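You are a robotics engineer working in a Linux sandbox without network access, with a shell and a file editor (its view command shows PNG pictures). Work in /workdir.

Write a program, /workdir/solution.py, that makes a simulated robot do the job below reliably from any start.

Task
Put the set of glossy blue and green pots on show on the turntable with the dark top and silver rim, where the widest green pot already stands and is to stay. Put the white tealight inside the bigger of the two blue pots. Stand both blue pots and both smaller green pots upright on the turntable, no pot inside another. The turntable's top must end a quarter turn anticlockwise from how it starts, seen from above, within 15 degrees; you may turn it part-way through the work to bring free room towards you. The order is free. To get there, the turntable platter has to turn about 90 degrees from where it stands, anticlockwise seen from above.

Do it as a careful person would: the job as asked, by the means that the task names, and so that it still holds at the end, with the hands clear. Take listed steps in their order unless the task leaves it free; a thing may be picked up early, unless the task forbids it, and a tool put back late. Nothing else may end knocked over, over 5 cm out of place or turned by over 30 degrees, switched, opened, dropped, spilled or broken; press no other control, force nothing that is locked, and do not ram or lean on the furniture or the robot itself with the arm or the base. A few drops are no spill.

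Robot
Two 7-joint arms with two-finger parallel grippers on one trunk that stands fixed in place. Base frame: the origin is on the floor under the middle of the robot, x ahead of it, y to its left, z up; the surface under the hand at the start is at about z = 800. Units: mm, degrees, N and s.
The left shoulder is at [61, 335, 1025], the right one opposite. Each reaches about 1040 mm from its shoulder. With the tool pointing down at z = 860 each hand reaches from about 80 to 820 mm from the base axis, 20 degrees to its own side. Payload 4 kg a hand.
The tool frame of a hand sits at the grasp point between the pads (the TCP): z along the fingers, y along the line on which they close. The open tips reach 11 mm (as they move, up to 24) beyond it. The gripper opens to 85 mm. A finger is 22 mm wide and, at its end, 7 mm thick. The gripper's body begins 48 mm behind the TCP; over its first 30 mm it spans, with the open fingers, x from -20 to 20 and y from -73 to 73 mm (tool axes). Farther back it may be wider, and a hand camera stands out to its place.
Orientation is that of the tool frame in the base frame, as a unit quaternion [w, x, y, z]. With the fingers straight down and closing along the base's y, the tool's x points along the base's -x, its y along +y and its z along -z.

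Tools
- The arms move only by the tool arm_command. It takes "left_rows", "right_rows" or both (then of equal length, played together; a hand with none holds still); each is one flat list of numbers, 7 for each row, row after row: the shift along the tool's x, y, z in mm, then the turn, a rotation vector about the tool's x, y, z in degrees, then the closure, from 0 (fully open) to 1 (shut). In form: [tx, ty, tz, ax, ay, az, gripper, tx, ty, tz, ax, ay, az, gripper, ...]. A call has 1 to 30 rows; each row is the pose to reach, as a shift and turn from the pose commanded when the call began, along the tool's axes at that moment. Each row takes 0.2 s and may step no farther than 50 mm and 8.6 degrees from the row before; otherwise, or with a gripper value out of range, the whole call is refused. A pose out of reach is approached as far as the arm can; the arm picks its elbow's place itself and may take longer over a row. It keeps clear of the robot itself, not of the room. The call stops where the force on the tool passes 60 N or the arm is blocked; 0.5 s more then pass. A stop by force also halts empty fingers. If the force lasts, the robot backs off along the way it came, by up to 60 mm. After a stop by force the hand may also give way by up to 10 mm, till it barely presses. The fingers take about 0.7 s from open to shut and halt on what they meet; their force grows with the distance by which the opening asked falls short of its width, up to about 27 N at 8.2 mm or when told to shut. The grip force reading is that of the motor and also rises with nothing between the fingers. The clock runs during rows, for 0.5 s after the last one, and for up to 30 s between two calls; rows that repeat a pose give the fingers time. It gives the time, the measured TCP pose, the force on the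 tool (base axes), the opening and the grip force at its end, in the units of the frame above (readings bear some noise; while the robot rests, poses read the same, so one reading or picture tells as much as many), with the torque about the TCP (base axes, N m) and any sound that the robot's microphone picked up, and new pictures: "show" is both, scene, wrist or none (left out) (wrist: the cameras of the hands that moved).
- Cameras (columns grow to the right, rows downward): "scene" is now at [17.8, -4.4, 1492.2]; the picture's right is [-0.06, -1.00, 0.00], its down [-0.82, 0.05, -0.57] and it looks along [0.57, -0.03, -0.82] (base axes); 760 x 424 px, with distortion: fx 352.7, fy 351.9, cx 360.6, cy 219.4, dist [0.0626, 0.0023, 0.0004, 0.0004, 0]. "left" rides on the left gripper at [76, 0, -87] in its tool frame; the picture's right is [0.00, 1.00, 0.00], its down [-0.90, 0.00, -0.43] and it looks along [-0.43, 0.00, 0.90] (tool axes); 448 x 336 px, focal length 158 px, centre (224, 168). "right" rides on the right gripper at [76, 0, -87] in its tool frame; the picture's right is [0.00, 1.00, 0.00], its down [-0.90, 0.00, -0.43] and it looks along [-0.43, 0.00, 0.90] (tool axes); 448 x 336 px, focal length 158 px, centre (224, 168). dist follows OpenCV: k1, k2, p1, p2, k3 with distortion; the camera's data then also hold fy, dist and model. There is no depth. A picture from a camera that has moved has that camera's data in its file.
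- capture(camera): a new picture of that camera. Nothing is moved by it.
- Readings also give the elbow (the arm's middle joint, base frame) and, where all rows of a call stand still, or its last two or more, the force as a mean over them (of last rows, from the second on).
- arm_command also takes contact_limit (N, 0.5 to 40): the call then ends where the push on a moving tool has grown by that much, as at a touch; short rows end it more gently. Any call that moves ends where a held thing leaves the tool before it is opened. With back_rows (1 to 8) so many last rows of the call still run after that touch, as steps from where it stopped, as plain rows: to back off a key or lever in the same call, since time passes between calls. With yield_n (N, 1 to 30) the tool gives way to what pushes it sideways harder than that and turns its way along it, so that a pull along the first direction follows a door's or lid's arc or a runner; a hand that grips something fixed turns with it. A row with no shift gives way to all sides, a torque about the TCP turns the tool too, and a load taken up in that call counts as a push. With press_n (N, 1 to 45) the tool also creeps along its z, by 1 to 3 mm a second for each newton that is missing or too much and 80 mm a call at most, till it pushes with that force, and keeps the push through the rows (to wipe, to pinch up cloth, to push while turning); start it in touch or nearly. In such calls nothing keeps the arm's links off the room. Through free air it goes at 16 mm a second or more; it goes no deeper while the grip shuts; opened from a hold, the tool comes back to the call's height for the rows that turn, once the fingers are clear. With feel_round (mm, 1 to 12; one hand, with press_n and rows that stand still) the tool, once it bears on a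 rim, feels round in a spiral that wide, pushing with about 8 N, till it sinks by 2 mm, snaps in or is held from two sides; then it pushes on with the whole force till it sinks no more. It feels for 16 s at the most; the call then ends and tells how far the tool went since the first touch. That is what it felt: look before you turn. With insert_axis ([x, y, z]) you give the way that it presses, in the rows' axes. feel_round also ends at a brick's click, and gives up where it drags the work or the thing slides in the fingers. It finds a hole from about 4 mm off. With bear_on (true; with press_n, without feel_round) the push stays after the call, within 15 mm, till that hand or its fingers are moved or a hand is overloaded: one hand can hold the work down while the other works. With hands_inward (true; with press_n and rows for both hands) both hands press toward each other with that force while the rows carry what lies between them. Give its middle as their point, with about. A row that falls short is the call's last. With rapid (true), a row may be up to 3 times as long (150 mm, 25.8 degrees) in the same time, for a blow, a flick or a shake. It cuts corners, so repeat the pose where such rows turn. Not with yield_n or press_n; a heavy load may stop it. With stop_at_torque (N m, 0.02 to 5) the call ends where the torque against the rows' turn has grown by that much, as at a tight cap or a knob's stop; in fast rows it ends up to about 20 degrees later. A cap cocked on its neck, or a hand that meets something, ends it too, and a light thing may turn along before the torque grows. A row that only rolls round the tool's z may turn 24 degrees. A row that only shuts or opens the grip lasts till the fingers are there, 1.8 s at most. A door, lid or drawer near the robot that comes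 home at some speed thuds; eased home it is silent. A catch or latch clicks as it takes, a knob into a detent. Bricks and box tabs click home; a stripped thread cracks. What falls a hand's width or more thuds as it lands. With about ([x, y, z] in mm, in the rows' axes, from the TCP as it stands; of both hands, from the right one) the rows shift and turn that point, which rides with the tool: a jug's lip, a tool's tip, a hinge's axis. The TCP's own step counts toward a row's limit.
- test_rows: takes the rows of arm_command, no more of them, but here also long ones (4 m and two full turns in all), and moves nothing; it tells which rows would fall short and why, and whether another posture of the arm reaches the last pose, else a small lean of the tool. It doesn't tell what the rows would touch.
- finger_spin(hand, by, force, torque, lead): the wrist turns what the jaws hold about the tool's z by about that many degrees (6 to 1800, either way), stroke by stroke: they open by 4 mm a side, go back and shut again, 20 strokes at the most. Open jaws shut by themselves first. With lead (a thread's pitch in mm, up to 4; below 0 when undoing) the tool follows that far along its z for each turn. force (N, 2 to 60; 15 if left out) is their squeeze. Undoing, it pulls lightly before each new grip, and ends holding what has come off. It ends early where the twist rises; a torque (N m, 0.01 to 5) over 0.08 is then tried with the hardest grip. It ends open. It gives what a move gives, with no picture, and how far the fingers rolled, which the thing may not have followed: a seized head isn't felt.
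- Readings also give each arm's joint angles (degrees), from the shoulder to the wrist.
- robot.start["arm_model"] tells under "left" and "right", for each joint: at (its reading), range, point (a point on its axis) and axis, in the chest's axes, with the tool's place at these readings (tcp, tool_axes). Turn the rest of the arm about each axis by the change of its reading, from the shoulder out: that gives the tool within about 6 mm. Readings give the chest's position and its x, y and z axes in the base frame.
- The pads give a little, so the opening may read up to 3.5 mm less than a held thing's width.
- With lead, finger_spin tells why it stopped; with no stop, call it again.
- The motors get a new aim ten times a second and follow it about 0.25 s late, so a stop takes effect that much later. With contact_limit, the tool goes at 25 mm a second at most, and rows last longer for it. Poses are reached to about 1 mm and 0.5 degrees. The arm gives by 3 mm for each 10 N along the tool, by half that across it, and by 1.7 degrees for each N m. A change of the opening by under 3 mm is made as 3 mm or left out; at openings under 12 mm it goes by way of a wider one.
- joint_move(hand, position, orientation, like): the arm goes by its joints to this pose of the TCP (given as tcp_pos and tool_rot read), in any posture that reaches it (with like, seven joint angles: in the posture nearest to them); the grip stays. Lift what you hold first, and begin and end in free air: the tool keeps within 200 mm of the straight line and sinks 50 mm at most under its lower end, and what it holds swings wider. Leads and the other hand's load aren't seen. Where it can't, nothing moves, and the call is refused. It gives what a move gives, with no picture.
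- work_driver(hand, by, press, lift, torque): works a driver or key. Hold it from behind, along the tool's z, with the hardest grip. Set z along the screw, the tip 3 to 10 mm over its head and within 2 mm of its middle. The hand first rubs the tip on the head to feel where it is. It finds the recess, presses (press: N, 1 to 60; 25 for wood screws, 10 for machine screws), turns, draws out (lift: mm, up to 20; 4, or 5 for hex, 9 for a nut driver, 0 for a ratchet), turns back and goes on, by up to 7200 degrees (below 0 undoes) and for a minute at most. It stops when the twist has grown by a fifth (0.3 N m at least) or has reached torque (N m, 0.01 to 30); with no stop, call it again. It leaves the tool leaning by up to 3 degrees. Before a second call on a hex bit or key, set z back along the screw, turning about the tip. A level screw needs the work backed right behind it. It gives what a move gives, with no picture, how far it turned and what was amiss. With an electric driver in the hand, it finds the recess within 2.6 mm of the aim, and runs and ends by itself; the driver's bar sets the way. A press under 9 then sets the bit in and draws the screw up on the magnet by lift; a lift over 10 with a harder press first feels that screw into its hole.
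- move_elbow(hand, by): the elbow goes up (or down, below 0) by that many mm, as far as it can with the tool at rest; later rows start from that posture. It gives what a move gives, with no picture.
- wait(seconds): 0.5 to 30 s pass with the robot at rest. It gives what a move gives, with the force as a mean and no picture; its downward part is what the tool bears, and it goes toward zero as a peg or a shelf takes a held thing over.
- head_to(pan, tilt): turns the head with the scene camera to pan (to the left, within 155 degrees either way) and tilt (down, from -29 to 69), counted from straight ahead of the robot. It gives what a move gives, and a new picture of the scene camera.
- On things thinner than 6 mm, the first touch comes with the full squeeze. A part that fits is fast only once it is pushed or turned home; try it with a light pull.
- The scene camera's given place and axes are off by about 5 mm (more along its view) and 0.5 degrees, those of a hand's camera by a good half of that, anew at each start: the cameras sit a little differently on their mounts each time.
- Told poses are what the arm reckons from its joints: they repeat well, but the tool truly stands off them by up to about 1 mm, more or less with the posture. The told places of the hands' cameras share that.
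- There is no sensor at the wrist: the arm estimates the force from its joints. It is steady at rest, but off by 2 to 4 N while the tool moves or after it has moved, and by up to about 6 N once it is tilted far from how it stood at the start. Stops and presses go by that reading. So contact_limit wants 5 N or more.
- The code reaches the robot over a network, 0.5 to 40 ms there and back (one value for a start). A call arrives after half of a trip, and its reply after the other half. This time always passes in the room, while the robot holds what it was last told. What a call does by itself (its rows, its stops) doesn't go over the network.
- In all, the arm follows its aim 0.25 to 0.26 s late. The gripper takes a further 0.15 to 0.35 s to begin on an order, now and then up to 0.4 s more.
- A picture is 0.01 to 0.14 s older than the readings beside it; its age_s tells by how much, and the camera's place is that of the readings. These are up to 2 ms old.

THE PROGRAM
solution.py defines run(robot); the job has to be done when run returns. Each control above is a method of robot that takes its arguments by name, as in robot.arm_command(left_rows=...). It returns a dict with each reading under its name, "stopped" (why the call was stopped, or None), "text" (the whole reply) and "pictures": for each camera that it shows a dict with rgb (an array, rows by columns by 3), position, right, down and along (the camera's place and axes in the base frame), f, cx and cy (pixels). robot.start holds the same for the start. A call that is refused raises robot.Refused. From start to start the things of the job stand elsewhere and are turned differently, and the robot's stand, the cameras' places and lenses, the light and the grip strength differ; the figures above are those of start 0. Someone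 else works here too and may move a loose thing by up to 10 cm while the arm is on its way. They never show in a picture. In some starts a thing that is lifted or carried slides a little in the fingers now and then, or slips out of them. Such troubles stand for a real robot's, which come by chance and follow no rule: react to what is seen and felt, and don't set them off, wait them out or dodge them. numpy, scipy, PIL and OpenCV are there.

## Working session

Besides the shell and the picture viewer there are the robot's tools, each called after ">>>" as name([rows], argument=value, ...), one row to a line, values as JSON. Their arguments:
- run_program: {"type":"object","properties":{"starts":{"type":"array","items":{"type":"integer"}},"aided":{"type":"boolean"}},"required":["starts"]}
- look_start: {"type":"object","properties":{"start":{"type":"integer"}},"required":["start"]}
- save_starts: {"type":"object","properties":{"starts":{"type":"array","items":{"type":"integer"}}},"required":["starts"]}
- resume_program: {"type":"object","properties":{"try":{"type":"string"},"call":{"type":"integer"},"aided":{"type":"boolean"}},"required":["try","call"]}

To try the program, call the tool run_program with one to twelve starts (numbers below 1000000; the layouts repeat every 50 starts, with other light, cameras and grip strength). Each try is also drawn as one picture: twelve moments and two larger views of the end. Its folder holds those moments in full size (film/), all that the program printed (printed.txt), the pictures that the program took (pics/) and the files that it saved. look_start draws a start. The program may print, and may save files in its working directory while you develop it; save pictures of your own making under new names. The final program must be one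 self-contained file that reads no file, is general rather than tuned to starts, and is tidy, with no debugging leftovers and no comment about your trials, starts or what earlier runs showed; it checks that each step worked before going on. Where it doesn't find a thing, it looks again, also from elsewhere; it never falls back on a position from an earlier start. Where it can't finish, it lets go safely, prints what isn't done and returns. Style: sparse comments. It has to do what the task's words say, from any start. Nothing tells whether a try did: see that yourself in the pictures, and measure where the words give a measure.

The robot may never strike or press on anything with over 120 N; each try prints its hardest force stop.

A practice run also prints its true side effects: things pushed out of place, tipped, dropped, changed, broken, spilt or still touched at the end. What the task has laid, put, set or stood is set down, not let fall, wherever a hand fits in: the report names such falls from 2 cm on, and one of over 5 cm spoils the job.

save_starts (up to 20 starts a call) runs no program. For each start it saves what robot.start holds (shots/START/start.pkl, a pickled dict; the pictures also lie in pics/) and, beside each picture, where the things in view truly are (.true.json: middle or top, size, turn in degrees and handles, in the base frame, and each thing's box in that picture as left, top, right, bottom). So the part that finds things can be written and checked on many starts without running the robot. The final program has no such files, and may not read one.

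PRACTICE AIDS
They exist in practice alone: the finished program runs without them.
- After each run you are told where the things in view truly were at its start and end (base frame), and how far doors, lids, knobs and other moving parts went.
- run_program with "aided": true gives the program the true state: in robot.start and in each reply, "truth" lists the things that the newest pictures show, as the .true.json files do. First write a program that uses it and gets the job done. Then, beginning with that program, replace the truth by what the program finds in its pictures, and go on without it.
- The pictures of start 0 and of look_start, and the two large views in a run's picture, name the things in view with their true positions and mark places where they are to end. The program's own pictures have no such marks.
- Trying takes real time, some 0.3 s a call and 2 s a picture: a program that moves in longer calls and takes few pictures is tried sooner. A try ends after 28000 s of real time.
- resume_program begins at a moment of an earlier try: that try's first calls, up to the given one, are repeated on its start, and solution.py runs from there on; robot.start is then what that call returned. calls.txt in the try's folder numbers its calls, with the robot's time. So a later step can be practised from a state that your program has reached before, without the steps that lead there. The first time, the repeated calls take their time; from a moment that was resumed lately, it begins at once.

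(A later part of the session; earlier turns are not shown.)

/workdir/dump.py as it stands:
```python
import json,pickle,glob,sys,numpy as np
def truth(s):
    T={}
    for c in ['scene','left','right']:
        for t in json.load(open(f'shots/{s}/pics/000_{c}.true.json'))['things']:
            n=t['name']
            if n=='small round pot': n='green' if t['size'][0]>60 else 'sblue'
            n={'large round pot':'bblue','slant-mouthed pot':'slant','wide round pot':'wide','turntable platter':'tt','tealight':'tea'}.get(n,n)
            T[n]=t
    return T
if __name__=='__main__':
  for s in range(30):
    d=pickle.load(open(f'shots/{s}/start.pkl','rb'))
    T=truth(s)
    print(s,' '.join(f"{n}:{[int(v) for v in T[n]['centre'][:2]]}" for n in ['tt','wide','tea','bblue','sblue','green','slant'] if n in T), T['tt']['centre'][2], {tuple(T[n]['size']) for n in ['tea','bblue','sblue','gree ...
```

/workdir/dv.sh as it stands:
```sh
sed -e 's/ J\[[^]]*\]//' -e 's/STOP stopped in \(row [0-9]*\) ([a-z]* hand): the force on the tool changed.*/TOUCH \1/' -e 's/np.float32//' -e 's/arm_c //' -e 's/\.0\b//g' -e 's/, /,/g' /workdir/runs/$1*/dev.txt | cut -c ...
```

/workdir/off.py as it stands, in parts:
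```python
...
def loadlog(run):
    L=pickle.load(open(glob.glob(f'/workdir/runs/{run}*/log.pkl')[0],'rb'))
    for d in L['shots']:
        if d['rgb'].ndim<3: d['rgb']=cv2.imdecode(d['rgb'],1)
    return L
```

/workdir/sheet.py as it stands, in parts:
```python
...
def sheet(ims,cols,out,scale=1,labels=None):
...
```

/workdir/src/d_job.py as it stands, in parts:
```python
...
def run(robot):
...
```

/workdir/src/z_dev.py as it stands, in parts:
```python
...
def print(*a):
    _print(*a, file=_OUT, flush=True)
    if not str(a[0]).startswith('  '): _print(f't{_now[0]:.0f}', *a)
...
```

>>> run_program(starts=[1,2,3,4,5,11], aided=true)

```text
start 1: the program ran to its end; ended at 309 s after 178 calls; force stops 0; side effects: none; picture: runs/012_start1/film.png
truly, at the start (base frame, mm): tealight middle [233.0, -250.0, 808.0], turned 169.0 degrees; large round pot middle [303.0, -339.0, 827.0], turned -145.0 degrees; top of the turntable top [830.0, 0.0, 925.0], turned -90.0 degrees; small round pot middle [343.0, 359.0, 821.0], turned 110.0 degrees; small round pot middle [400.0, 43.0, 821.0], turned -108.0 degrees; turntable platter middle [830.0, 0.0, 919.0], turned to -0.0 degrees (shut 0.0, open 90.0); slant-mouthed pot middle [246.0, 159.0, 818.0], turned 67.0 degrees; rolling pin middle [485.0, -340.0, 828.0], turned -90.0 degrees; wooden rib middle [484.0, 223.0, 803.0], turned -20.0 degrees; cut-out clay disc middle [580.0, -330.0, 809.0], turned -90.0 degrees; cut-out clay disc middle [600.0, -310.0, 809.0], turned -90.0 degrees; scrap dish middle [600.0, -330.0, 818.0], turned -90.0 degrees; cut-out clay disc middle [600.0, -350.0, 809.0], turned -90.0 degrees; cut-out clay disc middle [620.0, -330.0, 809.0], turned -90.0 degrees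; drill clutch ring middle [613.0, 409.0, 958.0], turned to 320.4 degrees (shut 0.0, open 320.0); cordless drill middle [558.0, 399.0, 893.0], turned 10.0 degrees
truly, at the end (base frame, mm): tealight middle [917.0, 8.0, 938.0], turned 151.0 degrees; large round pot middle [917.0, 8.0, 952.0], turned -141.0 degrees; top of the turntable top [830.0, 0.0, 925.0], turned 1.0 degrees; small round pot middle [878.0, -75.0, 946.0], turned 139.0 degrees; small round pot middle [791.0, -78.0, 945.0], turned -141.0 degrees; turntable platter middle [830.0, 0.0, 919.0], turned to 90.5 degrees (shut 0.0, open 90.0); slant-mouthed pot middle [743.0, -6.0, 943.0], turned -22.0 degrees; wheel speed dial middle [470.0, 622.0, 854.0], turned to 0.0 degrees (shut 0.0, open 240.0); water bowl middle [320.0, 680.0, 831.0], turned -90.0 degrees; wheel direction switch middle [471.0, 788.0, 850.0], slid to -0.0 (shut 0.0, open 12.0); bisque test tile middle [470.0, -620.0, 804.0], turned -90.0 degrees; liner brush middle [333.0, -760.0, 805.0], turned -89.0 degrees; water spray bottle trigger middle [430.0, -951.0, 980.0], turned to -0.0 degrees (shut 0.0, open 20.0); mop brush middle [300.0, -760.0, 805.0], turned -92.0 degrees; round brush middle [366.0, -760.0, 805.0], turned -86.0 degrees; stirring stick middle [250.0, -760.0, 802.0], turned -92.0 degrees
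truly, parts that move: turntable platter turns from 0 (shut) to 90 (open) degrees: -0 at the start, -0.3 to 90.5 on the way, 90.5 at the end; drill clutch ring turns from 0 (shut) to 320 (open) degrees: 320.4 at the start, 320.4 to 320.4 on the way, 320.4 at the end; wheel speed dial turns from 0 (shut) to 240 (open) degrees: 0 at the start, 0 to 0 on the way, 0 at the end; wheel direction switch slides from 0 (shut) to 12 (open) mm: -0 at the start, -0 to -0 on the way, -0 at the end; wheel power switch slides from 0 (shut) to 12 (open) mm: -0 at the start, -0 to -0 on the way, -0 at the end; drill direction selector slides from -4 (shut) to 4 (open) mm: 4 at the start, 4 to 4 on the way, 4 at the end; water spray bottle trigger turns from 0 (shut) to 20 (open) degrees: -0 at the start, -0 to -0 on the way, -0 at the end; drill chuck with its bit turns from 0 (shut) to 90 (open) degrees: 0 at the start, 0 to 0 on the way, 0 at the end
t218 Looking again: stopped in row 3 (right hand): the held thing left the tool; the commanded pose is now the measured one.
t309 Done; the platter has turned 90 degrees.

start 2: the program ran to its end; ended at 256 s after 139 calls; force stops 0; side effects: none; picture: runs/012_start2/film.png
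truly, at the start (base frame, mm): tealight middle [452.0, -257.0, 808.0], turned 74.0 degrees; large round pot middle [347.0, -133.0, 827.0], turned 30.0 degrees; top of the turntable top [880.0, 0.0, 925.0], turned -90.0 degrees; small round pot middle [345.0, 9.0, 821.0], turned 3.0 degrees; small round pot middle [339.0, 265.0, 821.0], turned 14.0 degrees; turntable platter middle [880.0, 0.0, 919.0], turned to -0.0 degrees (shut 0.0, open 90.0); slant-mouthed pot middle [487.0, 80.0, 818.0], turned 3.0 degrees; wooden rib middle [468.0, 222.0, 803.0], turned -20.0 degrees; rolling pin middle [535.0, -340.0, 828.0], turned -90.0 degrees
truly, at the end (base frame, mm): large round pot middle [968.0, 12.0, 952.0], turned 48.0 degrees; top of the turntable top [880.0, 0.0, 925.0], turned -1.0 degrees; small round pot middle [926.0, -74.0, 946.0], turned -15.0 degrees; small round pot middle [838.0, -76.0, 946.0], turned -30.0 degrees; turntable platter middle [880.0, 0.0, 919.0], turned to 89.5 degrees (shut 0.0, open 90.0); slant-mouthed pot middle [789.0, -15.0, 943.0], turned 10.0 degrees; water bowl middle [370.0, 680.0, 831.0], turned -90.0 degrees; wheel speed dial middle [520.0, 622.0, 854.0], turned to 0.0 degrees (shut 0.0, open 240.0); stirring stick middle [300.0, -760.0, 802.0], turned -92.0 degrees; liner brush middle [383.0, -760.0, 805.0], turned -89.0 degrees; mop brush middle [350.0, -760.0, 805.0], turned -92.0 degrees; round brush middle [416.0, -760.0, 805.0], turned -86.0 degrees; wheel direction switch middle [521.0, 788.0, 850.0], slid to -0.0 (shut 0.0, open 12.0); water spray bottle trigger middle [479.0, -951.0, 980.0], turned to -0.0 degrees (shut 0.0, open 20.0); bisque test tile middle [520.0, -620.0, 804.0], turned -90.0 degrees; sponge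 middle [320.0, 840.0, 816.0]
truly, parts that move: turntable platter turns from 0 (shut) to 90 (open) degrees: -0 at the start, -1.1 to 90.2 on the way, 89.5 at the end; wheel speed dial turns from 0 (shut) to 240 (open) degrees: 0 at the start, 0 to 0 on the way, 0 at the end; wheel direction switch slides from 0 (shut) to 12 (open) mm: -0 at the start, -0 to -0 on the way, -0 at the end; wheel power switch slides from 0 (shut) to 12 (open) mm: -0 at the start, -0 to -0 on the way, -0 at the end; drill clutch ring turns from 0 (shut) to 320 (open) degrees: 320.4 at the start, 320.4 to 320.4 on the way, 320.4 at the end; water spray bottle trigger turns from 0 (shut) to 20 (open) degrees: -0 at the start, -0 to -0 on the way, -0 at the end; drill direction selector slides from -4 (shut) to 4 (open) mm: 4 at the start, 4 to 4 on the way, 4 at the end; drill chuck with its bit turns from 0 (shut) to 90 (open) degrees: 0 at the start, 0 to 0 on the way, 0 at the end
t256 Done; the platter has turned 95 degrees.

start 3: the program ran to its end; ended at 268 s after 138 calls; force stops 0; side effects: none; picture: runs/012_start3/film.png
truly, at the start (base frame, mm): tealight middle [222.0, -510.0, 808.0], turned 130.0 degrees; large round pot middle [346.0, -607.0, 827.0], turned 34.0 degrees; top of the turntable top [830.0, -50.0, 925.0], turned -90.0 degrees; small round pot middle [385.0, -22.0, 821.0], turned -20.0 degrees; small round pot middle [262.0, 95.0, 821.0], turned 34.0 degrees; turntable platter middle [830.0, -50.0, 919.0], turned to -0.0 degrees (shut 0.0, open 90.0); slant-mouthed pot middle [370.0, -299.0, 818.0], turned -140.0 degrees; wooden rib middle [530.0, 0.0, 803.0], turned -20.0 degrees; drill clutch ring middle [613.0, 358.0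, 958.0], turned to 320.4 degrees (shut 0.0, open 320.0); drill direction selector middle [568.0, 354.0, 932.0], slid to 4.0 (shut -4.0, open 4.0); drill trigger middle [587.0, 354.0, 915.0], slid to -0.0 (shut 0.0, open 8.0); drill chuck with its bit middle [650.0, 365.0, 958.0], turned to 0.0 degrees (shut 0.0, open 90.0); cordless drill middle [558.0, 349.0, 893.0], turned 10.0 degrees; rolling pin middle [485.0, -390.0, 828.0], turned -90.0 degrees; wide round pot middle [903.0, -17.0, 952.0], turned -98.0 degrees; turntable base middle [830.0, -50.0, 851.0], turned -90.0 degrees
truly, at the end (base frame, mm): tealight middle [915.0, -44.0, 938.0], turned -33.0 degrees; large round pot middle [916.0, -45.0, 952.0], turned 123.0 degrees; top of the turntable top [830.0, -50.0, 925.0], turned -4.0 degrees; small round pot middle [878.0, -125.0, 946.0], turned 94.0 degrees; small round pot middle [787.0, -126.0, 946.0], turned -52.0 degrees; turntable platter middle [830.0, -50.0, 919.0], turned to 86.5 degrees (shut 0.0, open 90.0); slant-mouthed pot middle [744.0, -56.0, 943.0], turned -16.0 degrees; water bowl middle [320.0, 630.0, 831.0], turned -90.0 degrees; wheel speed dial middle [470.0, 572.0, 854.0], turned to 0.0 degrees (shut 0.0, open 240.0); wheel direction switch middle [471.0, 738.0, 850.0], slid to -0.0 (shut 0.0, open 12.0); bisque test tile middle [470.0, -670.0, 804.0], turned -90.0 degrees; plain leather-hard cup middle [700.0, 660.0, 997.0], turned -90.0 degrees; liner brush middle [333.0, -810.0, 805.0], turned -89.0 degrees; bisque test tile middle [470.0, -770.0, 804.0], turned -90.0 degrees; stirring stick middle [250.0, -810.0, 802.0], turned -92.0 degrees; mop brush middle [300.0, -810.0, 805.0], turned -92.0 degrees
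truly, parts that move: turntable platter turns from 0 (shut) to 90 (open) degrees: -0 at the start, -1.2 to 87.3 on the way, 86.5 at the end; drill clutch ring turns from 0 (shut) to 320 (open) degrees: 320.4 at the start, 320.4 to 320.4 on the way, 320.4 at the end; drill direction selector slides from -4 (shut) to 4 (open) mm: 4 at the start, 4 to 4 on the way, 4 at the end; drill trigger slides from 0 (shut) to 8 (open) mm: -0 at the start, -0 to -0 on the way, -0 at the end; drill chuck with its bit turns from 0 (shut) to 90 (open) degrees: 0 at the start, 0 to 0 on the way, 0 at the end; wheel speed dial turns from 0 (shut) to 240 (open) degrees: 0 at the start, 0 to 0 on the way, 0 at the end; wheel head turns from 0 (shut) to 90 (open) degrees: -0 at the start, -0 to -0 on the way, -0 at the end; wheel direction switch slides from 0 (shut) to 12 (open) mm: -0 at the start, -0 to -0 on the way, -0 at the end
t268 Done; the platter has turned 89 degrees.

start 4: the program ran to its end; ended at 263 s after 138 calls; force stops 0; side effects: none; picture: runs/012_start4/film.png
truly, at the start (base frame, mm): tealight middle [419.0, -232.0, 808.0], turned 119.0 degrees; large round pot middle [278.0, -310.0, 827.0], turned 84.0 degrees; top of the turntable top [830.0, 50.0, 925.0], turned -90.0 degrees; small round pot middle [395.0, 267.0, 821.0], turned 160.0 degrees; small round pot middle [425.0, -52.0, 821.0], turned 113.0 degrees; turntable platter middle [830.0, 50.0, 919.0], turned to -0.0 degrees (shut 0.0, open 90.0); slant-mouthed pot middle [274.0, 4.0, 818.0], turned -169.0 degrees; rolling pin middle [485.0, -290.0, 828.0], turned -90.0 degrees; cut-out clay disc middle [580.0, -280.0, 809.0], turned -90.0 degrees; cut-out clay disc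 middle [600.0, -260.0, 809.0], turned -90.0 degrees; scrap dish middle [600.0, -280.0, 818.0], turned -90.0 degrees; cut-out clay disc middle [600.0, -300.0, 809.0], turned -90.0 degrees; cut-out clay disc middle [620.0, -280.0, 809.0], turned -90.0 degrees; wooden rib middle [530.0, 135.0, 803.0], turned -20.0 degrees
truly, at the end (base frame, mm): tealight middle [915.0, 61.0, 938.0], turned 106.0 degrees; large round pot middle [916.0, 61.0, 952.0], turned 123.0 degrees; top of the turntable top [830.0, 50.0, 925.0], turned 0.0 degrees; small round pot middle [878.0, -20.0, 946.0], turned -165.0 degrees; small round pot middle [809.0, 33.0, 946.0], turned 49.0 degrees; turntable platter middle [830.0, 50.0, 919.0], turned to 89.8 degrees (shut 0.0, open 90.0); slant-mouthed pot middle [744.0, 41.0, 943.0], turned 84.0 degrees; wheel speed dial middle [470.0, 672.0, 854.0], turned to 0.0 degrees (shut 0.0, open 240.0); water spray bottle trigger middle [429.0, -901.0, 980.0], turned to -0.0 degrees (shut 0.0, open 20.0); water bowl middle [320.0, 730.0, 831.0], turned -90.0 degrees; liner brush middle [333.0, -710.0, 805.0], turned -89.0 degrees; mop brush middle [300.0, -710.0, 805.0], turned -92.0 degrees; round brush middle [366.0, -710.0, 805.0], turned -86.0 degrees; stirring stick middle [250.0, -710.0, 802.0], turned -92.0 degrees; drill clutch ring middle [613.0, 458.0, 958.0], turned to 320.4 degrees (shut 0.0, open 320.0); bisque test tile middle [470.0, -570.0, 804.0], turned -90.0 degrees
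truly, parts that move: turntable platter turns from 0 (shut) to 90 (open) degrees: -0 at the start, -0 to 89.8 on the way, 89.8 at the end; wheel speed dial turns from 0 (shut) to 240 (open) degrees: 0 at the start, 0 to 0 on the way, 0 at the end; drill clutch ring turns from 0 (shut) to 320 (open) degrees: 320.4 at the start, 320.4 to 320.4 on the way, 320.4 at the end; water spray bottle trigger turns from 0 (shut) to 20 (open) degrees: -0 at the start, -0 to -0 on the way, -0 at the end; drill direction selector slides from -4 (shut) to 4 (open) mm: 4 at the start, 4 to 4 on the way, 4 at the end; drill chuck with its bit turns from 0 (shut) to 90 (open) degrees: 0 at the start, 0 to 0 on the way, 0 at the end; drill trigger slides from 0 (shut) to 8 (open) mm: -0 at the start, -0 to -0 on the way, -0 at the end
t263 Done; the platter has turned 95 degrees.

start 5: the program ran to its end; ended at 299 s after 159 calls; force stops 0; side effects: pot green small tipped; picture: runs/012_start5/film.png
truly, at the start (base frame, mm): tealight middle [383.0, -80.0, 808.0], turned 146.0 degrees; large round pot middle [293.0, -104.0, 827.0], turned -155.0 degrees; top of the turntable top [830.0, 50.0, 925.0], turned -90.0 degrees; small round pot middle [271.0, 38.0, 821.0], turned -17.0 degrees; small round pot middle [267.0, 162.0, 821.0], turned 104.0 degrees; turntable platter middle [830.0, 50.0, 919.0], turned to -0.0 degrees (shut 0.0, open 90.0); slant-mouthed pot middle [382.0, -238.0, 818.0], turned 161.0 degrees; wooden rib middle [530.0, 243.0, 803.0], turned -20.0 degrees; rolling pin middle [485.0, -290.0, 828.0], turned -90.0 degrees; drill clutch ring middle [613.0, 458.0, 958.0], turned to 320.4 degrees (shut 0.0, open 320.0); cordless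 drill middle [558.0, 449.0, 893.0], turned 10.0 degrees; drill chuck with its bit middle [650.0, 465.0, 958.0], turned to 0.0 degrees (shut 0.0, open 90.0); cut-out clay disc middle [580.0, -280.0, 809.0], turned -90.0 degrees; cut-out clay disc middle [600.0, -260.0, 809.0], turned -90.0 degrees; scrap dish middle [600.0, -280.0, 818.0], turned -90.0 degrees; cut-out clay disc middle [600.0, -300.0, 809.0], turned -90.0 degrees
truly, at the end (base frame, mm): tealight middle [914.0, 61.0, 938.0], turned 105.0 degrees; large round pot middle [912.0, 60.0, 952.0], turned -132.0 degrees; top of the turntable top [830.0, 50.0, 925.0], turned 2.0 degrees; small round pot middle [872.0, -27.0, 946.0], turned -55.0 degrees; small round pot middle [788.0, -23.0, 946.0], turned 27.0 degrees; turntable platter middle [830.0, 50.0, 919.0], turned to 92.2 degrees (shut 0.0, open 90.0); slant-mouthed pot middle [743.0, 41.0, 936.0], turned 39.0 degrees; wheel speed dial middle [470.0, 672.0, 854.0], turned to 0.0 degrees (shut 0.0, open 240.0); water spray bottle trigger middle [429.0, -901.0, 980.0], turned to -0.0 degrees (shut 0.0, open 20.0); water bowl middle [320.0, 730.0, 831.0], turned -90.0 degrees; liner brush middle [333.0, -710.0, 805.0], turned -89.0 degrees; mop brush middle [300.0, -710.0, 805.0], turned -92.0 degrees; round brush middle [366.0, -710.0, 805.0], turned -86.0 degrees; stirring stick middle [250.0, -710.0, 802.0], turned -92.0 degrees; drill clutch ring middle [613.0, 458.0, 958.0], turned to 320.4 degrees (shut 0.0, open 320.0); bisque test tile middle [470.0, -570.0, 804.0], turned -90.0 degrees
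truly, parts that move: turntable platter turns from 0 (shut) to 90 (open) degrees: -0 at the start, -0 to 92.2 on the way, 92.2 at the end; drill clutch ring turns from 0 (shut) to 320 (open) degrees: 320.4 at the start, 320.4 to 320.4 on the way, 320.4 at the end; drill chuck with its bit turns from 0 (shut) to 90 (open) degrees: 0 at the start, 0 to 0 on the way, 0 at the end; wheel speed dial turns from 0 (shut) to 240 (open) degrees: 0 at the start, 0 to 0 on the way, 0 at the end; drill direction selector slides from -4 (shut) to 4 (open) mm: 4 at the start, 4 to 4 on the way, 4 at the end; water spray bottle trigger turns from 0 (shut) to 20 (open) degrees: -0 at the start, -0 to -0 on the way, -0 at the end; drill trigger slides from 0 (shut) to 8 (open) mm: -0 at the start, -0 to -0 on the way, -0 at the end; wheel direction switch slides from 0 (shut) to 12 (open) mm: -0 at the start, -0 to -0 on the way, -0 at the end
t230 Looking again: stopped in row 3 (right hand): the held thing left the tool; the commanded pose is now the measured one.
t299 Done; the platter has turned 92 degrees.

start 11: the program ran to its end; ended at 292 s after 157 calls; force stops 0; side effects: none; picture: runs/012_start11/film.png
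truly, at the start (base frame, mm): tealight middle [358.0, -381.0, 808.0], turned 52.0 degrees; large round pot middle [306.0, -191.0, 827.0], turned 83.0 degrees; top of the turntable top [880.0, 0.0, 925.0], turned -90.0 degrees; small round pot middle [464.0, -77.0, 821.0], turned 57.0 degrees; small round pot middle [294.0, 278.0, 821.0], turned -31.0 degrees; turntable platter middle [880.0, 0.0, 919.0], turned to -0.0 degrees (shut 0.0, open 90.0); slant-mouthed pot middle [403.0, 17.0, 818.0], turned -170.0 degrees; wooden rib middle [533.0, 222.0, 803.0], turned -20.0 degrees; rolling pin middle [535.0, -340.0, 828.0], turned -90.0 degrees; cordless drill middle [608.0, 399.0, 893.0], turned 10.0 degrees; drill clutch ring middle [663.0, 408.0, 958.0], turned to 320.4 degrees (shut 0.0, open 320.0); drill chuck with its bit middle [700.0, 415.0, 958.0], turned to 0.0 degrees (shut 0.0, open 90.0); cut-out clay disc middle [630.0, -330.0, 809.0], turned -90.0 degrees; cut-out clay disc middle [650.0, -310.0, 809.0], turned -90.0 degrees; scrap dish middle [650.0, -330.0, 818.0], turned -90.0 degrees; cut-out clay disc middle [650.0, -350.0, 809.0], turned -90.0 degrees
truly, at the end (base frame, mm): large round pot middle [966.0, 10.0, 952.0], turned -87.0 degrees; top of the turntable top [880.0, 0.0, 925.0], turned -1.0 degrees; small round pot middle [925.0, -74.0, 946.0], turned 52.0 degrees; small round pot middle [830.0, -84.0, 946.0], turned -76.0 degrees; turntable platter middle [880.0, 0.0, 919.0], turned to 89.0 degrees (shut 0.0, open 90.0); slant-mouthed pot middle [783.0, -12.0, 943.0], turned -159.0 degrees; water bowl middle [370.0, 680.0, 831.0], turned -90.0 degrees; wheel speed dial middle [520.0, 622.0, 854.0], turned to 0.0 degrees (shut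 0.0, open 240.0); stirring stick middle [300.0, -760.0, 802.0], turned -92.0 degrees; liner brush middle [383.0, -760.0, 805.0], turned -89.0 degrees; mop brush middle [350.0, -760.0, 805.0], turned -92.0 degrees; round brush middle [416.0, -760.0, 805.0], turned -86.0 degrees; wheel direction switch middle [521.0, 788.0, 850.0], slid to -0.0 (shut 0.0, open 12.0); water spray bottle trigger middle [479.0, -951.0, 980.0], turned to -0.0 degrees (shut 0.0, open 20.0); bisque test tile middle [520.0, -620.0, 804.0], turned -90.0 degrees; sponge middle [320.0, 840.0, 816.0]
truly, parts that move: turntable platter turns from 0 (shut) to 90 (open) degrees: -0 at the start, -0 to 89.1 on the way, 89 at the end; drill clutch ring turns from 0 (shut) to 320 (open) degrees: 320.4 at the start, 320.4 to 320.4 on the way, 320.4 at the end; drill chuck with its bit turns from 0 (shut) to 90 (open) degrees: 0 at the start, 0 to 0 on the way, 0 at the end; wheel speed dial turns from 0 (shut) to 240 (open) degrees: 0 at the start, 0 to 0 on the way, 0 at the end; wheel direction switch slides from 0 (shut) to 12 (open) mm: -0 at the start, -0 to -0 on the way, -0 at the end; wheel power switch slides from 0 (shut) to 12 (open) mm: -0 at the start, -0 to -0 on the way, -0 at the end; water spray bottle trigger turns from 0 (shut) to 20 (open) degrees: -0 at the start, -0 to -0 on the way, -0 at the end; drill direction selector slides from -4 (shut) to 4 (open) mm: 4 at the start, 4 to 4 on the way, 4 at the end
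t292 Done; the platter has turned 93 degrees.
```

```bash
cd /workdir; ./dv.sh 012_start5 200 | grep -B9 -A42 "Looking again" | grep -v "plans\|shot"; echo ======; ./dv.sh 012_start1/ 200 2>/dev/null | head -0; sed -e 's/ J\[[^]]*\]//' runs/012_start1/dev.txt | grep -B5 -A22 "Looking again" | grep -v "plans\|shot" | cut -c1-200
```

```text
   locate small green pot ([382.9,-238.2,800],0.94,None,'err',[0.9,-0.2],161,'up',(0.31064615))
  #118 r t223 p[373.2,-194.9,864.6] w84.7 el1348 F[-2,-2.2,3.8]  
   locate small green pot ([382.7,-238.3,800],0.94,None,'err',[0.7,-0.3],161,'up',(0.28833404))
  #120 r t226 p[382,-231.6,825.6] w84.7 el1330 F[-0.7,-0.3,1.7]  
   locate small green pot ([383,-238.9,800],0.96,None,'err',[1,-0.9],161,'up',(0.24733743))
  #122 r t228 p[382,-231.3,825.9] w50.8 el1331 F[-0.6,-0.2,1.8]  
  #123 r t230 p[381.2,-233,906] w31.2 el1379 F[-0.7,0.3,1.3] STOP stopped in row 3 (right hand): the held thing left the tool; the commanded pose is now the measured one 
Looking again: stopped in row 3 (right hand): the held thing left the tool; the commanded pose is now the measured one.
  #124 r t231 p[381.4,-232.7,906.1] w51.3 el1379 F[-0.9,0.5,1.4]  
  #125 r t232 p[371.3,-191.7,949.6] w51.3 el1388 F[-0.1,-1.4,-0.2]  
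  #126 r t234 p[372.1,-191.8,949] w85.1 el1387 F[-0.3,-1.3,0.4]  
  #127 r t235 p[372.4,-192.7,1085.5] w85.1 el1419 F[-0.5,0,1.1]  
  #128 joint r t242 p[330.5,-620,1164.3] w85.1 el1352 F[-0.2,-1.8,2.3]  
  #132 joint r t247 p[619.9,-55.3,1085.7] w85.1 el1426 F[0.3,-1.6,-1.4]  
   inspect [830.6,49.2] err [1.2,-2.5] turn 91 {'wide gree': ([-39,71.9],[1.4,-2.5]),'big blue ': ([87.3,9.1],[2.9,-1.7]),'small blu': ([-45.7,-71.6],[1.5,-3.3]),'middle gr': ([43.1,-76.5],[1.3,-0.5])
   survey {'wide green pot': [796.4,118.5,925],'big blue pot': [914.9,58.3,925],'middle green pot': [873.3,-27.5,925],'small blue pot': [789.5,-26.3,925],'small green pot': [418,-231.4,800]} 0.8s
  #134 joint r t253 p[329.8,-620.5,1165.3] w85.1 el1421 F[-0.5,0.9,-0.1]  
  #135 joint l t260 p[374.8,-198,1084.5] w85.1 el1356 F[3.2,-0.1,2.2]  
   route left ['small green pot'] room [10.4] [[414,-229,826,-38,34,0],[739,40,951,17,34,0]]
  #137 l t261 p[373.6,-197.8,901.3] w85.1 el1302 F[0.1,-0.1,0.7]  
   locate small green pot ([421.7,-224.7,800],0.98,None,'err',[-1.3,0.3],-16,'up',(0.8343516))
  #139 l t262 p[393.9,-202.1,871.9] w85.1 el1280 F[0.2,-1.9,0.8]  
   locate small green pot ([422.6,-224.8,800],0.98,None,'err',[-0.4,0.2],-16,'up',(0.860378))
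  #141 l t265 p[419.3,-222.7,826] w85.1 el1244 F[0.2,-0.7,0.3]  
   locate small green pot ([423.7,-225.6,800],0.93,None,'err',[0.7,-0.6],-16,'up',(0.9699273))
  #143 l t268 p[419.3,-222.6,826.5] w50.8 el1245 F[0.2,-0.5,0.5]  
  #144 l t269 p[419.3,-222.8,906.8] w50.8 el1283 F[3.2,-0.9,-1.7]  
  #145 l t272 p[615.2,2.8,982] w50.8 el1315 F[0,-0.3,-0.3]  
  #146 l t273 p[739.9,41,981.8] w50.8 el1266 F[1.2,-0.5,-1]  
  #147 l t278 p[738.6,40,951.5] w50.8 el1256 F[2.7,1.7,0.7] TOUCH row 21
  #148 l t279 p[738.6,40,951.4] w65.1 el1256 F[2.8,1.6,0.2]  
  #149 l t281 p[704.4,29.5,1005.2] w65.1 el1290 F[3.9,0.3,1.2]  
  #150 l t283 p[704.4,29.5,1005.3] w85.1 el1290 F[4,0.2,1.2]  
   locate small green pot ([741.8,41.5,925],0.94,None,'err',[-1.2,0.5],39,'up',(0.752625))
  #152 l t285 p[610,130.9,1084.8] w85.1 el1390 F[0.7,1.1,-0.5]  
   inspect [830.1,49.9] err [-1.4,2.2] turn 91 {'wide gree': ([-38.5,72],[1.8,-1.8]),'big blue ': ([87.5,5.6],[2.4,-0.8]),'small blu': ([-41,-75.3],[1.1,-2.6]),'middle gr': ([45.3,-80.9],[0.9,0.4]),'s
  #154 joint l t286 p[609.9,131.5,1084.4] w85.1 el1396 F[0.2,0.9,-1.3]  
   inspect [829.9,50.3] err [-0.9,1.9] turn 90.7 {'wide gree': ([-39.4,71.3],[2,-1.2]),'big blue ': ([87.9,4.8],[2.3,-0.9]),'small blu': ([-41.6,-75.7],[0.5,-2]),'middle gr': ([43.3,-80.2],[0.3,0.5]),
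======
  #120 arm_c r t214 p[399.2, 39.0, 825.9] w85.3 el1342 F[-2.1, 0.7, -0.9]  
   locate small blue pot ([398.6, 44.8, 800.0], 0.77, None, 'err', [-1.4, 1.8], -108.0, 'up', np.float32(0.09008527))
  #122 arm_c r t216 p[399.2, 38.9, 826.1] w51.2 el1343 F[-2.6, 1.0, -0.9]  
  #123 arm_c r t218 p[400.6, 39.4, 906.4] w40.3 el1381 F[-2.7, 1.6, -2.0] STOP stopped in row 3 (right hand): the held thing left the tool; the commanded pose is now the measured one 
Looking again: stopped in row 3 (right hand): the held thing left the tool; the commanded pose is now the measured one.
  #124 arm_c r t219 p[400.5, 39.2, 906.3] w60.9 el1381 F[-3.6, 0.8, -1.3]  
  #125 arm_c r t220 p[407.0, 6.3, 956.0] w60.9 el1402 F[-2.1, -0.1, -1.2]  
  #126 arm_c r t221 p[407.0, 6.4, 956.2] w84.8 el1402 F[-1.7, 0.8, -1.6]  
  #127 arm_c r t223 p[407.2, 7.9, 1086.1] w84.8 el1425 F[-2.2, 1.6, -2.1]  
  #128 joint r t227 p[330.1, -620.0, 1165.1] w84.8 el1445 F[-0.1, -0.7, -0.2]  
  #132 joint r t231 p[614.6, -93.7, 1084.6] w84.8 el1430 F[0.9, 1.1, -2.7]  
   inspect [830.1, -1.0] err [0.1, -1.2] turn 91.3 {'wide gree': ([-35.9, 72.5], [-2.1, -4.5]), 'big blue ': ([93.9, 3.2], [0.4, 1.4]), 'middle gr': ([47.5, -74.4], [1.3, 0.1])}
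   survey {'wide green pot': [795.9, 68.5, 925.0], 'big blue pot': [917.4, 8.4, 925.0], 'middle green pot': [877.3, -74.9, 925.0], 'small blue pot': [290.5, 5.3, 800.0], 'small green pot': [241.1, 145
  #134 joint r t238 p[323.4, -44.9, 1085.3] w84.8 el1423 F[-2.4, 1.6, -0.8]  
   route right ['small blue pot'] room [25.0] [[293, 1, 826, 124, 37, 0], [786, -80, 951, 39, 37, 0]]
  #136 arm_c r t240 p[323.4, -43.4, 896.8] w84.8 el1361 F[-2.6, 0.8, -1.5]  
   locate small blue pot ([291.6, 7.5, 800.0], 0.84, None, 'err', [-1.4, -0.5], -64.0, 'up', np.float32(0.9990033))
  #138 arm_c r t240 p[313.2, -24.5, 869.1] w84.8 el1346 F[-2.1, -0.4, -1.3]  
   locate small blue pot ([291.4, 7.8, 800.0], 0.85, None, 'err', [-1.6, -0.2], -64.0, 'up', np.float32(0.9713843))
```

```bash
cd /workdir; for s in 1 2 3 4 5 11; do echo "== $s"; grep -h "inspect" runs/012_start$s/dev.txt | sed -e 's/.*err \(\[[^]]*\]\) turn \([-0-9.]*\).*/\1 \2/' | paste -s; grep -h "route" runs/012_start$s/dev.txt | sed -e "s/   route //; s/\[[^]]*\] room//" | cut -c1-14 | paste -s;  grep -h -A4 "w3[67]\.[0-9] .*" runs/012_start$s/dev.txt | grep "86[0-9]\.[0-9]\]\|87[0-9]\.[0-9]\]" | sed -e 's/.*, \(8[67][0-9.]*\)\] \(w[0-9.]*\).*/\1 \2/' | paste -s; done; ./dv.sh 012_start4 200 | grep -A26 "route.*small blue" | grep -v "plans\|shot"
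```

```text
== 1
[-0.5, 1.5] 0.0	[1.0, -4.0] -0.9	[-0.2, -1.2] -1.3	[0.1, -0.8] 90.3	[0.1, -1.2] 91.3	[0.1, -0.5] 90.4	[1.6, -1.8] 91.2	[-2.0, -0.1] 92.0	[-9.0, -4.9] 89.9
left  [53.7] [	left  [85.1] [	right  [19.0] 	right  [25.2] 	left  [32.0] [	right  [25.6] 	right  [25.0] 	right  [12.3] 
866.2 w37.2	866.5 w41.2	866.5 w23.9
== 2
[0.5, -1.5] 0.0	[0.5, -1.5] -0.8	[2.5, -2.0] -0.0	[-0.3, 1.8] 92.1	[-10.8, -4.2] 95.0	[-11.6, -5.2] 94.8	[-1.1, 2.5] 91.9	[-10.5, -4.8] 94.8
right  [6.5] [	right  [20.5] 	right  [26.3] 	right  [9.3] [	right  [24.8] 	right  [12.8] 
866.6 w37.3	866.6 w41.2	866.6 w24.1
== 3
[1.5, -1.0] 0.0	[1.5, -1.0] 1.8	[0.5, -1.0] 2.3	[0.7, -1.0] 89.1	[0.2, 0.0] 89.4	[0.9, -1.5] 89.6	[1.1, 1.7] 90.2	[0.7, -1.2] 89.2
right  [59.9] 	right  [24.1] 	right  [26.3] 	left  [22.6] [	right  [25.3] 	right  [11.3] 
866.3 w37.6	866.9 w41.6	866.9 w24.4
== 4
[2.5, 1.0] 0.0	[2.5, -2.0] 2.5	[0.5, -2.5] 2.5	[1.3, -2.2] 93.5	[0.8, -2.7] 92.7	[1.6, -2.9] 93.4	[1.2, 1.4] 93.3	[-9.2, -5.6] 94.7
left  [8.7] [[	right  [22.8] 	right  [25.7] 	left  [29.7] [	right  [25.6] 	right  [15.1] 

== 5
[0.0, 2.5] 0.0	[0.0, -2.0] -0.7	[0.0, -1.2] -0.8	[-1.0, 2.2] 91.2	[1.5, -2.2] 90.5	[1.2, -2.5] 91.0	[-1.4, 2.2] 91.0	[-0.9, 1.9] 90.7	[-10.6, -5.2] 91.6
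left  [55.3] [	right  [25.4] 	right  [25.8] 	left  [39.7] [	right  [25.7] 	right  [12.7] 	left  [10.4] [
866.3 w37.2	866.2 w41.6	866.3 w23.5
== 11
[2.0, 0.0] 0.0	[1.5, 2.5] 1.6	[1.8, -1.8] 1.7	[-10.8, -4.8] 92.6	[-10.2, -4.2] 92.6	[-10.5, -6.0] 93.2	[0.0, -0.5] 90.9	[-8.9, -6.9] 92.8
left  [24.0] [	left  [23.5] [	left  [17.4] [	right  [25.0] 	left  [38.0] [	right  [27.1] 	right  [12.9] 
862.8 w37.4	866.4 w37.1	866.6 w41.0	866.6 w24.1
   route right ['small blue pot'] room [25.6] [[425,-61,826,97,31,0],[790,-32,951,33,31,0]]
  #96 r t184 p[430.2,-107.2,903] w85.1 el1399 F[-1.5,-1.6,1.5]  
   locate small blue pot ([424.6,-50.5,800],0.87,None,'err',[-0.4,1.5],113,'up',(0.07337627))
  #98 r t184 p[428.2,-82.7,873.3] w85.1 el1386 F[-1.7,-1,1.3]  
   locate small blue pot ([424.6,-50.8,800],0.86,None,'err',[-0.4,1.2],113,'up',(0.08782565))
  #100 r t187 p[425.5,-54.4,826.6] w85.1 el1363 F[-1.5,-1.2,2.1]  
   locate small blue pot ([424.9,-51.8,800],0.8,None,'err',[-0.1,0.2],113,'up',(0.07404912))
  #102 r t189 p[425.8,-54.6,827] w55.5 el1363 F[-0.9,-1.2,1.5]  
  #103 r t190 p[424.6,-55.6,906] w55.5 el1399 F[-1.7,-3.1,0.3]  
  #104 r t193 p[676.1,-106.3,981.3] w55.5 el1367 F[-1.3,-0.7,2.4]  
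  #105 r t195 p[790.5,-33.6,980.2] w55.5 el1272 F[-1.2,-1.3,1.3]  
  #106 r t199 p[790.8,-31.2,951.9] w55.5 el1266 F[-0.4,-1,3.4] TOUCH row 21
  #107 r t200 p[790.8,-31.3,951.8] w70.3 el1266 F[-0.2,-0.8,2.7]  
  #108 r t202 p[762.4,-49,1007.6] w70.3 el1305 F[-1.1,0,1.4]  
  #109 r t203 p[762.3,-49.1,1007.7] w85.1 el1306 F[-0.2,-0.2,3.4]  
   locate small blue pot ([794,-28.9,925],0.74,None,'err',[1,0.1],48,'up',(0.08533854))
  #111 r t205 p[621.3,-56.6,1085.4] w85.1 el1417 F[-1.3,-0.8,2.2]  
   inspect [831.1,47.6] err [0.8,-2.7] turn 92.7 {'wide gree': ([-35.6,72.3],[-3.6,-5]),'big blue ': ([85.7,14.5],[2,1]),'small blu': ([-39.1,-77.2],[-0.2,0.3]),'middle gr': ([50.7,-68],[1.1,-5.6])}
  #113 joint r t212 p[326.1,-57.7,1085] w85.1 el1369 F[-1.1,-1.3,0.5]  
   route right ['small green pot'] room [15.1] [[281,-6,825,132,50,0],[737,37,950,24,50,0]]
```

```bash
cd /workdir; cat > tr.py <<'E'
import sys
exec(open('off.py').read())
from lib0 import things
L=loadlog(sys.argv[1]+'/' if False else sys.argv[1]); last={}
for i,d in enumerate(L['shots']):
    tr=d['truth']; tr=tr['things'] if isinstance(tr,dict) else tr
    for t in tr or []:
        n=t['name']
        if not('pot' in n or 'tealight' in n or n=='turntable base'): continue
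        if n=='small round pot': n='green' if max(t['size'])>60 else 'sblue'
        k=np.array([*t['centre'],t.get('tilt',0)],float)
        if n not in last or np.abs(k-last[n]).max()>6: print(i,d['tag'],n[:7],k.astype(int).tolist(),t.get('yaw'),end=' | '); last[n]=k
print()
E
sed -i "s#glob.glob(f'/workdir/runs/{run}\*/log.pkl')\[0\]#sorted(glob.glob(f'/workdir/runs/{run}*/log.pkl'),key=len)[0]#" off.py
for s in 1 4 5 11; do echo "== $s"; python3 tr.py 012_start$s; done; ./dv.sh 012_start4 250 | grep -A40 "route.*small green" | grep -v "plans"| tail -26
python3 - <<'E'
exec(open('/workdir/off.py').read())
ims=[];lab=[]
for run in('012_start1','012_start5'):
    L=loadlog(run)
    for i,d in enumerate(L['shots']):
        if d['n']>132 and 'wanted' in d and len(ims)<(4 if run[-1]=='1' else 8): ims.append(d['rgb']); lab.append(f'{run} {i}')
sheet(ims,4,'/workdir/v/s.png',1,lab)
E
```

```text
== 1
0 #3 tealigh [233, -250, 808, 0] 169.0 | 0 #3 large r [303, -339, 827, 0] -145.0 | 0 #3 green [343, 359, 821, 0] 110.0 | 0 #3 sblue [400, 43, 821, 0] -108.0 | 0 #3 slant-m [246, 159, 818, 0] 67.0 | 3 #7 wide ro [903, 33, 952, 0] -98.0 | 3 #7 turntab [830, 0, 851, 0] -90.0 | 7 #25 large r [352, -152, 827, 0] -141.0 | 11 #38 tealigh [349, -85, 888, 0] 169.0 | 12 #42 tealigh [349, -157, 875, 0] 146.0 | 13 #50 tealigh [352, -152, 813, 0] 152.0 | 17 #70 tealigh [837, -87, 938, 0] 61.0 | 17 #70 large r [837, -87, 952, 0] 128.0 | 22 #89 green [755, -47, 946, 0] 48.0 | 24 #113 tealigh [917, 7, 938, 0] 151.0 | 24 #113 large r [917, 7, 952, 0] -142.0 | 24 #113 green [876, -75, 946, 0] 138.0 | 24 #113 wide ro [798, 73, 952, 0] -8.0 | 28 #129 sblue [293, 8, 820, 178] -64.0 | 35 #150 sblue [789, -77, 945, 178] -143.0 | 40 #169 slant-m [743, -6, 943, 0] -22.0 | 
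== 4
0 #3 tealigh [419, -232, 808, 0] 119.0 | 0 #3 large r [278, -310, 827, 0] 84.0 | 0 #3 green [395, 267, 821, 0] 160.0 | 0 #3 sblue [425, -52, 821, 0] 113.0 | 0 #3 slant-m [274, 4, 818, 0] -169.0 | 3 #7 wide ro [903, 83, 952, 0] -98.0 | 3 #7 turntab [830, 50, 851, 0] -90.0 | 7 #19 tealigh [234, -269, 887, 0] 90.0 | 8 #23 tealigh [276, -305, 876, 0] 68.0 | 9 #31 tealigh [277, -310, 813, 0] 67.0 | 13 #50 tealigh [842, -35, 938, 0] 16.0 | 13 #50 large r [842, -36, 952, 0] 33.0 | 18 #69 green [760, 2, 946, 0] 105.0 | 20 #93 tealigh [915, 61, 938, 0] 106.0 | 20 #93 large r [916, 61, 952, 0] 123.0 | 20 #93 green [878, -20, 946, 0] -165.0 | 20 #93 wide ro [797, 123, 952, 0] -8.0 | 24 #110 sblue [793, -29, 946, 0] 48.0 | 29 #129 sblue [809, 33, 946, 0] 49.0 | 29 #129 slant-m [744, 41, 943, 0] 84.0 | 
== 5
0 #3 tealigh [383, -80, 808, 0] 146.0 | 0 #3 large r [293, -104, 827, 0] -155.0 | 0 #3 green [271, 38, 821, 0] -17.0 | 0 #3 sblue [267, 162, 821, 0] 104.0 | 0 #3 slant-m [382, -238, 818, 0] 161.0 | 3 #7 wide ro [903, 83, 952, 0] -98.0 | 3 #7 turntab [830, 50, 851, 0] -90.0 | 7 #19 tealigh [249, -63, 888, 1] 155.0 | 8 #23 tealigh [290, -107, 876, 1] 80.0 | 9 #31 tealigh [296, -104, 813, 0] 82.0 | 13 #50 tealigh [838, -34, 938, 0] 13.0 | 13 #50 large r [838, -33, 952, 0] 136.0 | 18 #70 green [752, 10, 946, 0] -147.0 | 20 #93 tealigh [914, 61, 938, 0] 105.0 | 20 #93 large r [912, 60, 952, 0] -132.0 | 20 #93 green [871, -27, 946, 0] -56.0 | 20 #93 wide ro [795, 121, 952, 0] -6.0 | 24 #111 sblue [788, -23, 946, 0] 27.0 | 29 #129 slant-m [423, -225, 811, 159] -16.0 | 36 #151 slant-m [743, 41, 936, 159] 39.0 | 
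== 11
0 #3 tealigh [358, -381, 808, 0] 52.0 | 0 #3 large r [306, -191, 827, 0] 83.0 | 0 #3 green [464, -77, 821, 0] 57.0 | 0 #3 sblue [294, 278, 821, 0] -31.0 | 0 #3 slant-m [403, 17, 818, 0] -170.0 | 3 #7 wide ro [953, 33, 952, 0] -98.0 | 3 #7 turntab [880, 0, 851, 0] -90.0 | 7 #25 tealigh [444, -182, 808, 0] 49.0 | 11 #38 tealigh [243, -157, 889, 0] 36.0 | 12 #42 tealigh [305, -185, 876, 0] -6.0 | 13 #50 tealigh [306, -192, 813, 0] -5.0 | 17 #68 tealigh [893, -86, 938, 0] 96.0 | 17 #68 large r [892, -86, 952, 0] -176.0 | 22 #88 green [807, -47, 946, 0] -37.0 | 24 #112 tealigh [966, 11, 938, 0] -176.0 | 24 #112 large r [966, 9, 952, 0] -87.0 | 24 #112 green [924, -75, 946, 0] 51.0 | 24 #112 wide ro [849, 73, 952, 0] -9.0 | 28 #129 sblue [831, -84, 946, 0] -76.0 | 33 #148 slant-m [783, -12, 943, 0] -159.0 | 
  #119 r t218 p[278.8,-1.2,824.4] w85.1 el1235 F[-1.5,-1,1.3]  
  #120 shot 28 right
   locate small green pot ([274.6,4.7,800],0.9,None,'err',[0.6,0.7],-169,'up',(0.40040442))
  #121 r t220 p[279.1,-1.4,824.8] w50.7 el1235 F[-1.5,-1.1,1.3]  
  #122 r t222 p[279.9,-2.6,1025.5] w50.7 el1356 F[-1.8,-1.4,-0.2]  
  #123 r t226 p[618.9,-15.6,979.3] w50.7 el1389 F[-1.1,0.9,2.3]  
  #124 r t228 p[737.4,37.5,980.3] w50.7 el1327 F[-1.2,-0.2,2.5]  
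  #125 r t233 p[737.1,37.9,949.7] w50.7 el1320 F[-2.1,0.1,4.1] TOUCH row 22
  #126 r t234 p[737.1,37.8,949.6] w65.5 el1320 F[-1.8,0,3.3]  
  #127 r t235 p[692.4,17,991.6] w65.5 el1361 F[-1.1,0.7,2.8]  
  #128 r t236 p[691.5,17.2,991.8] w85.1 el1361 F[-1.8,0.7,1.7]  
  #129 shot 29 right
   locate small green pot ([743.7,40.2,925],0.69,None,'err',[-0.3,-0.8],84,'up',(0.15285753))
  #130 r t238 p[621.2,-57.6,1085.1] w85.1 el1407 F[-1.2,-1,3.6]  
  #131 shot 30 right
   inspect [831.2,47.4] err [1.6,-2.9] turn 93.4 {'wide gree': ([-35.5,73.8],[-3.2,-5.5]),'big blue ': ([86.8,15.8],[2,1.8]),'small blu': ([-22,-16.2],[0.3,-1.7]),'middle gr': ([51.9,-67.7],[2.1,-5.2]),'small gre': ([-88.9,-8.6],[-0.1,-2])}
  #132 joint r t245 p[330,-619.8,1165.1] w85.1 el1445 F[-1.7,-0.4,1.7]  
  #133 joint l t250 p[610.8,129.4,1084.4] w85.1 el1437 F[-0.9,2,2.8]  
  #134 shot 31 left
   inspect [831.2,48.4] err [1.2,1.4] turn 93.3 {'wide gree': ([-37.3,73.3],[-3.1,-4.5]),'big blue ': ([83.7,7.9],[2.1,2.7]),'small blu': ([-22.9,-19.8],[0.2,-0.7]),'middle gr': ([48.7,-72.4],[2.1,-4.2]),'small gre': ([-86.8,-10.9],[-0.1,-0.9])}
  #135 joint l t253 p[329.7,620.3,1164.5] w85.1 el1429 F[-1.8,-0.1,0.4]  
  #136 joint r t258 p[621,-56.2,1084.8] w85.1 el1428 F[-0.8,-0.5,2.7]  
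  #137 shot 32 right
   inspect [829.2,47.6] err [-9.2,-5.6] turn 94.7 {'wide gree': ([-25,76.7],[-6.9,-6.2]),'big blue ': ([96.9,19.5],[-0.4,4]),'small blu': ([-11.5,-13.4],[-1.5,-2.1]),'middle gr': ([62.8,-64.1],[1.7,-3.9]),'small gre': ([-78.4,-5.5],[-1.9,-3.8])}
  #138 joint r t263 p[330,-619.9,1164.6] w85.1 el1426 F[-0.9,-0.2,1.7]  
Done; the platter has turned 95 degrees.
```

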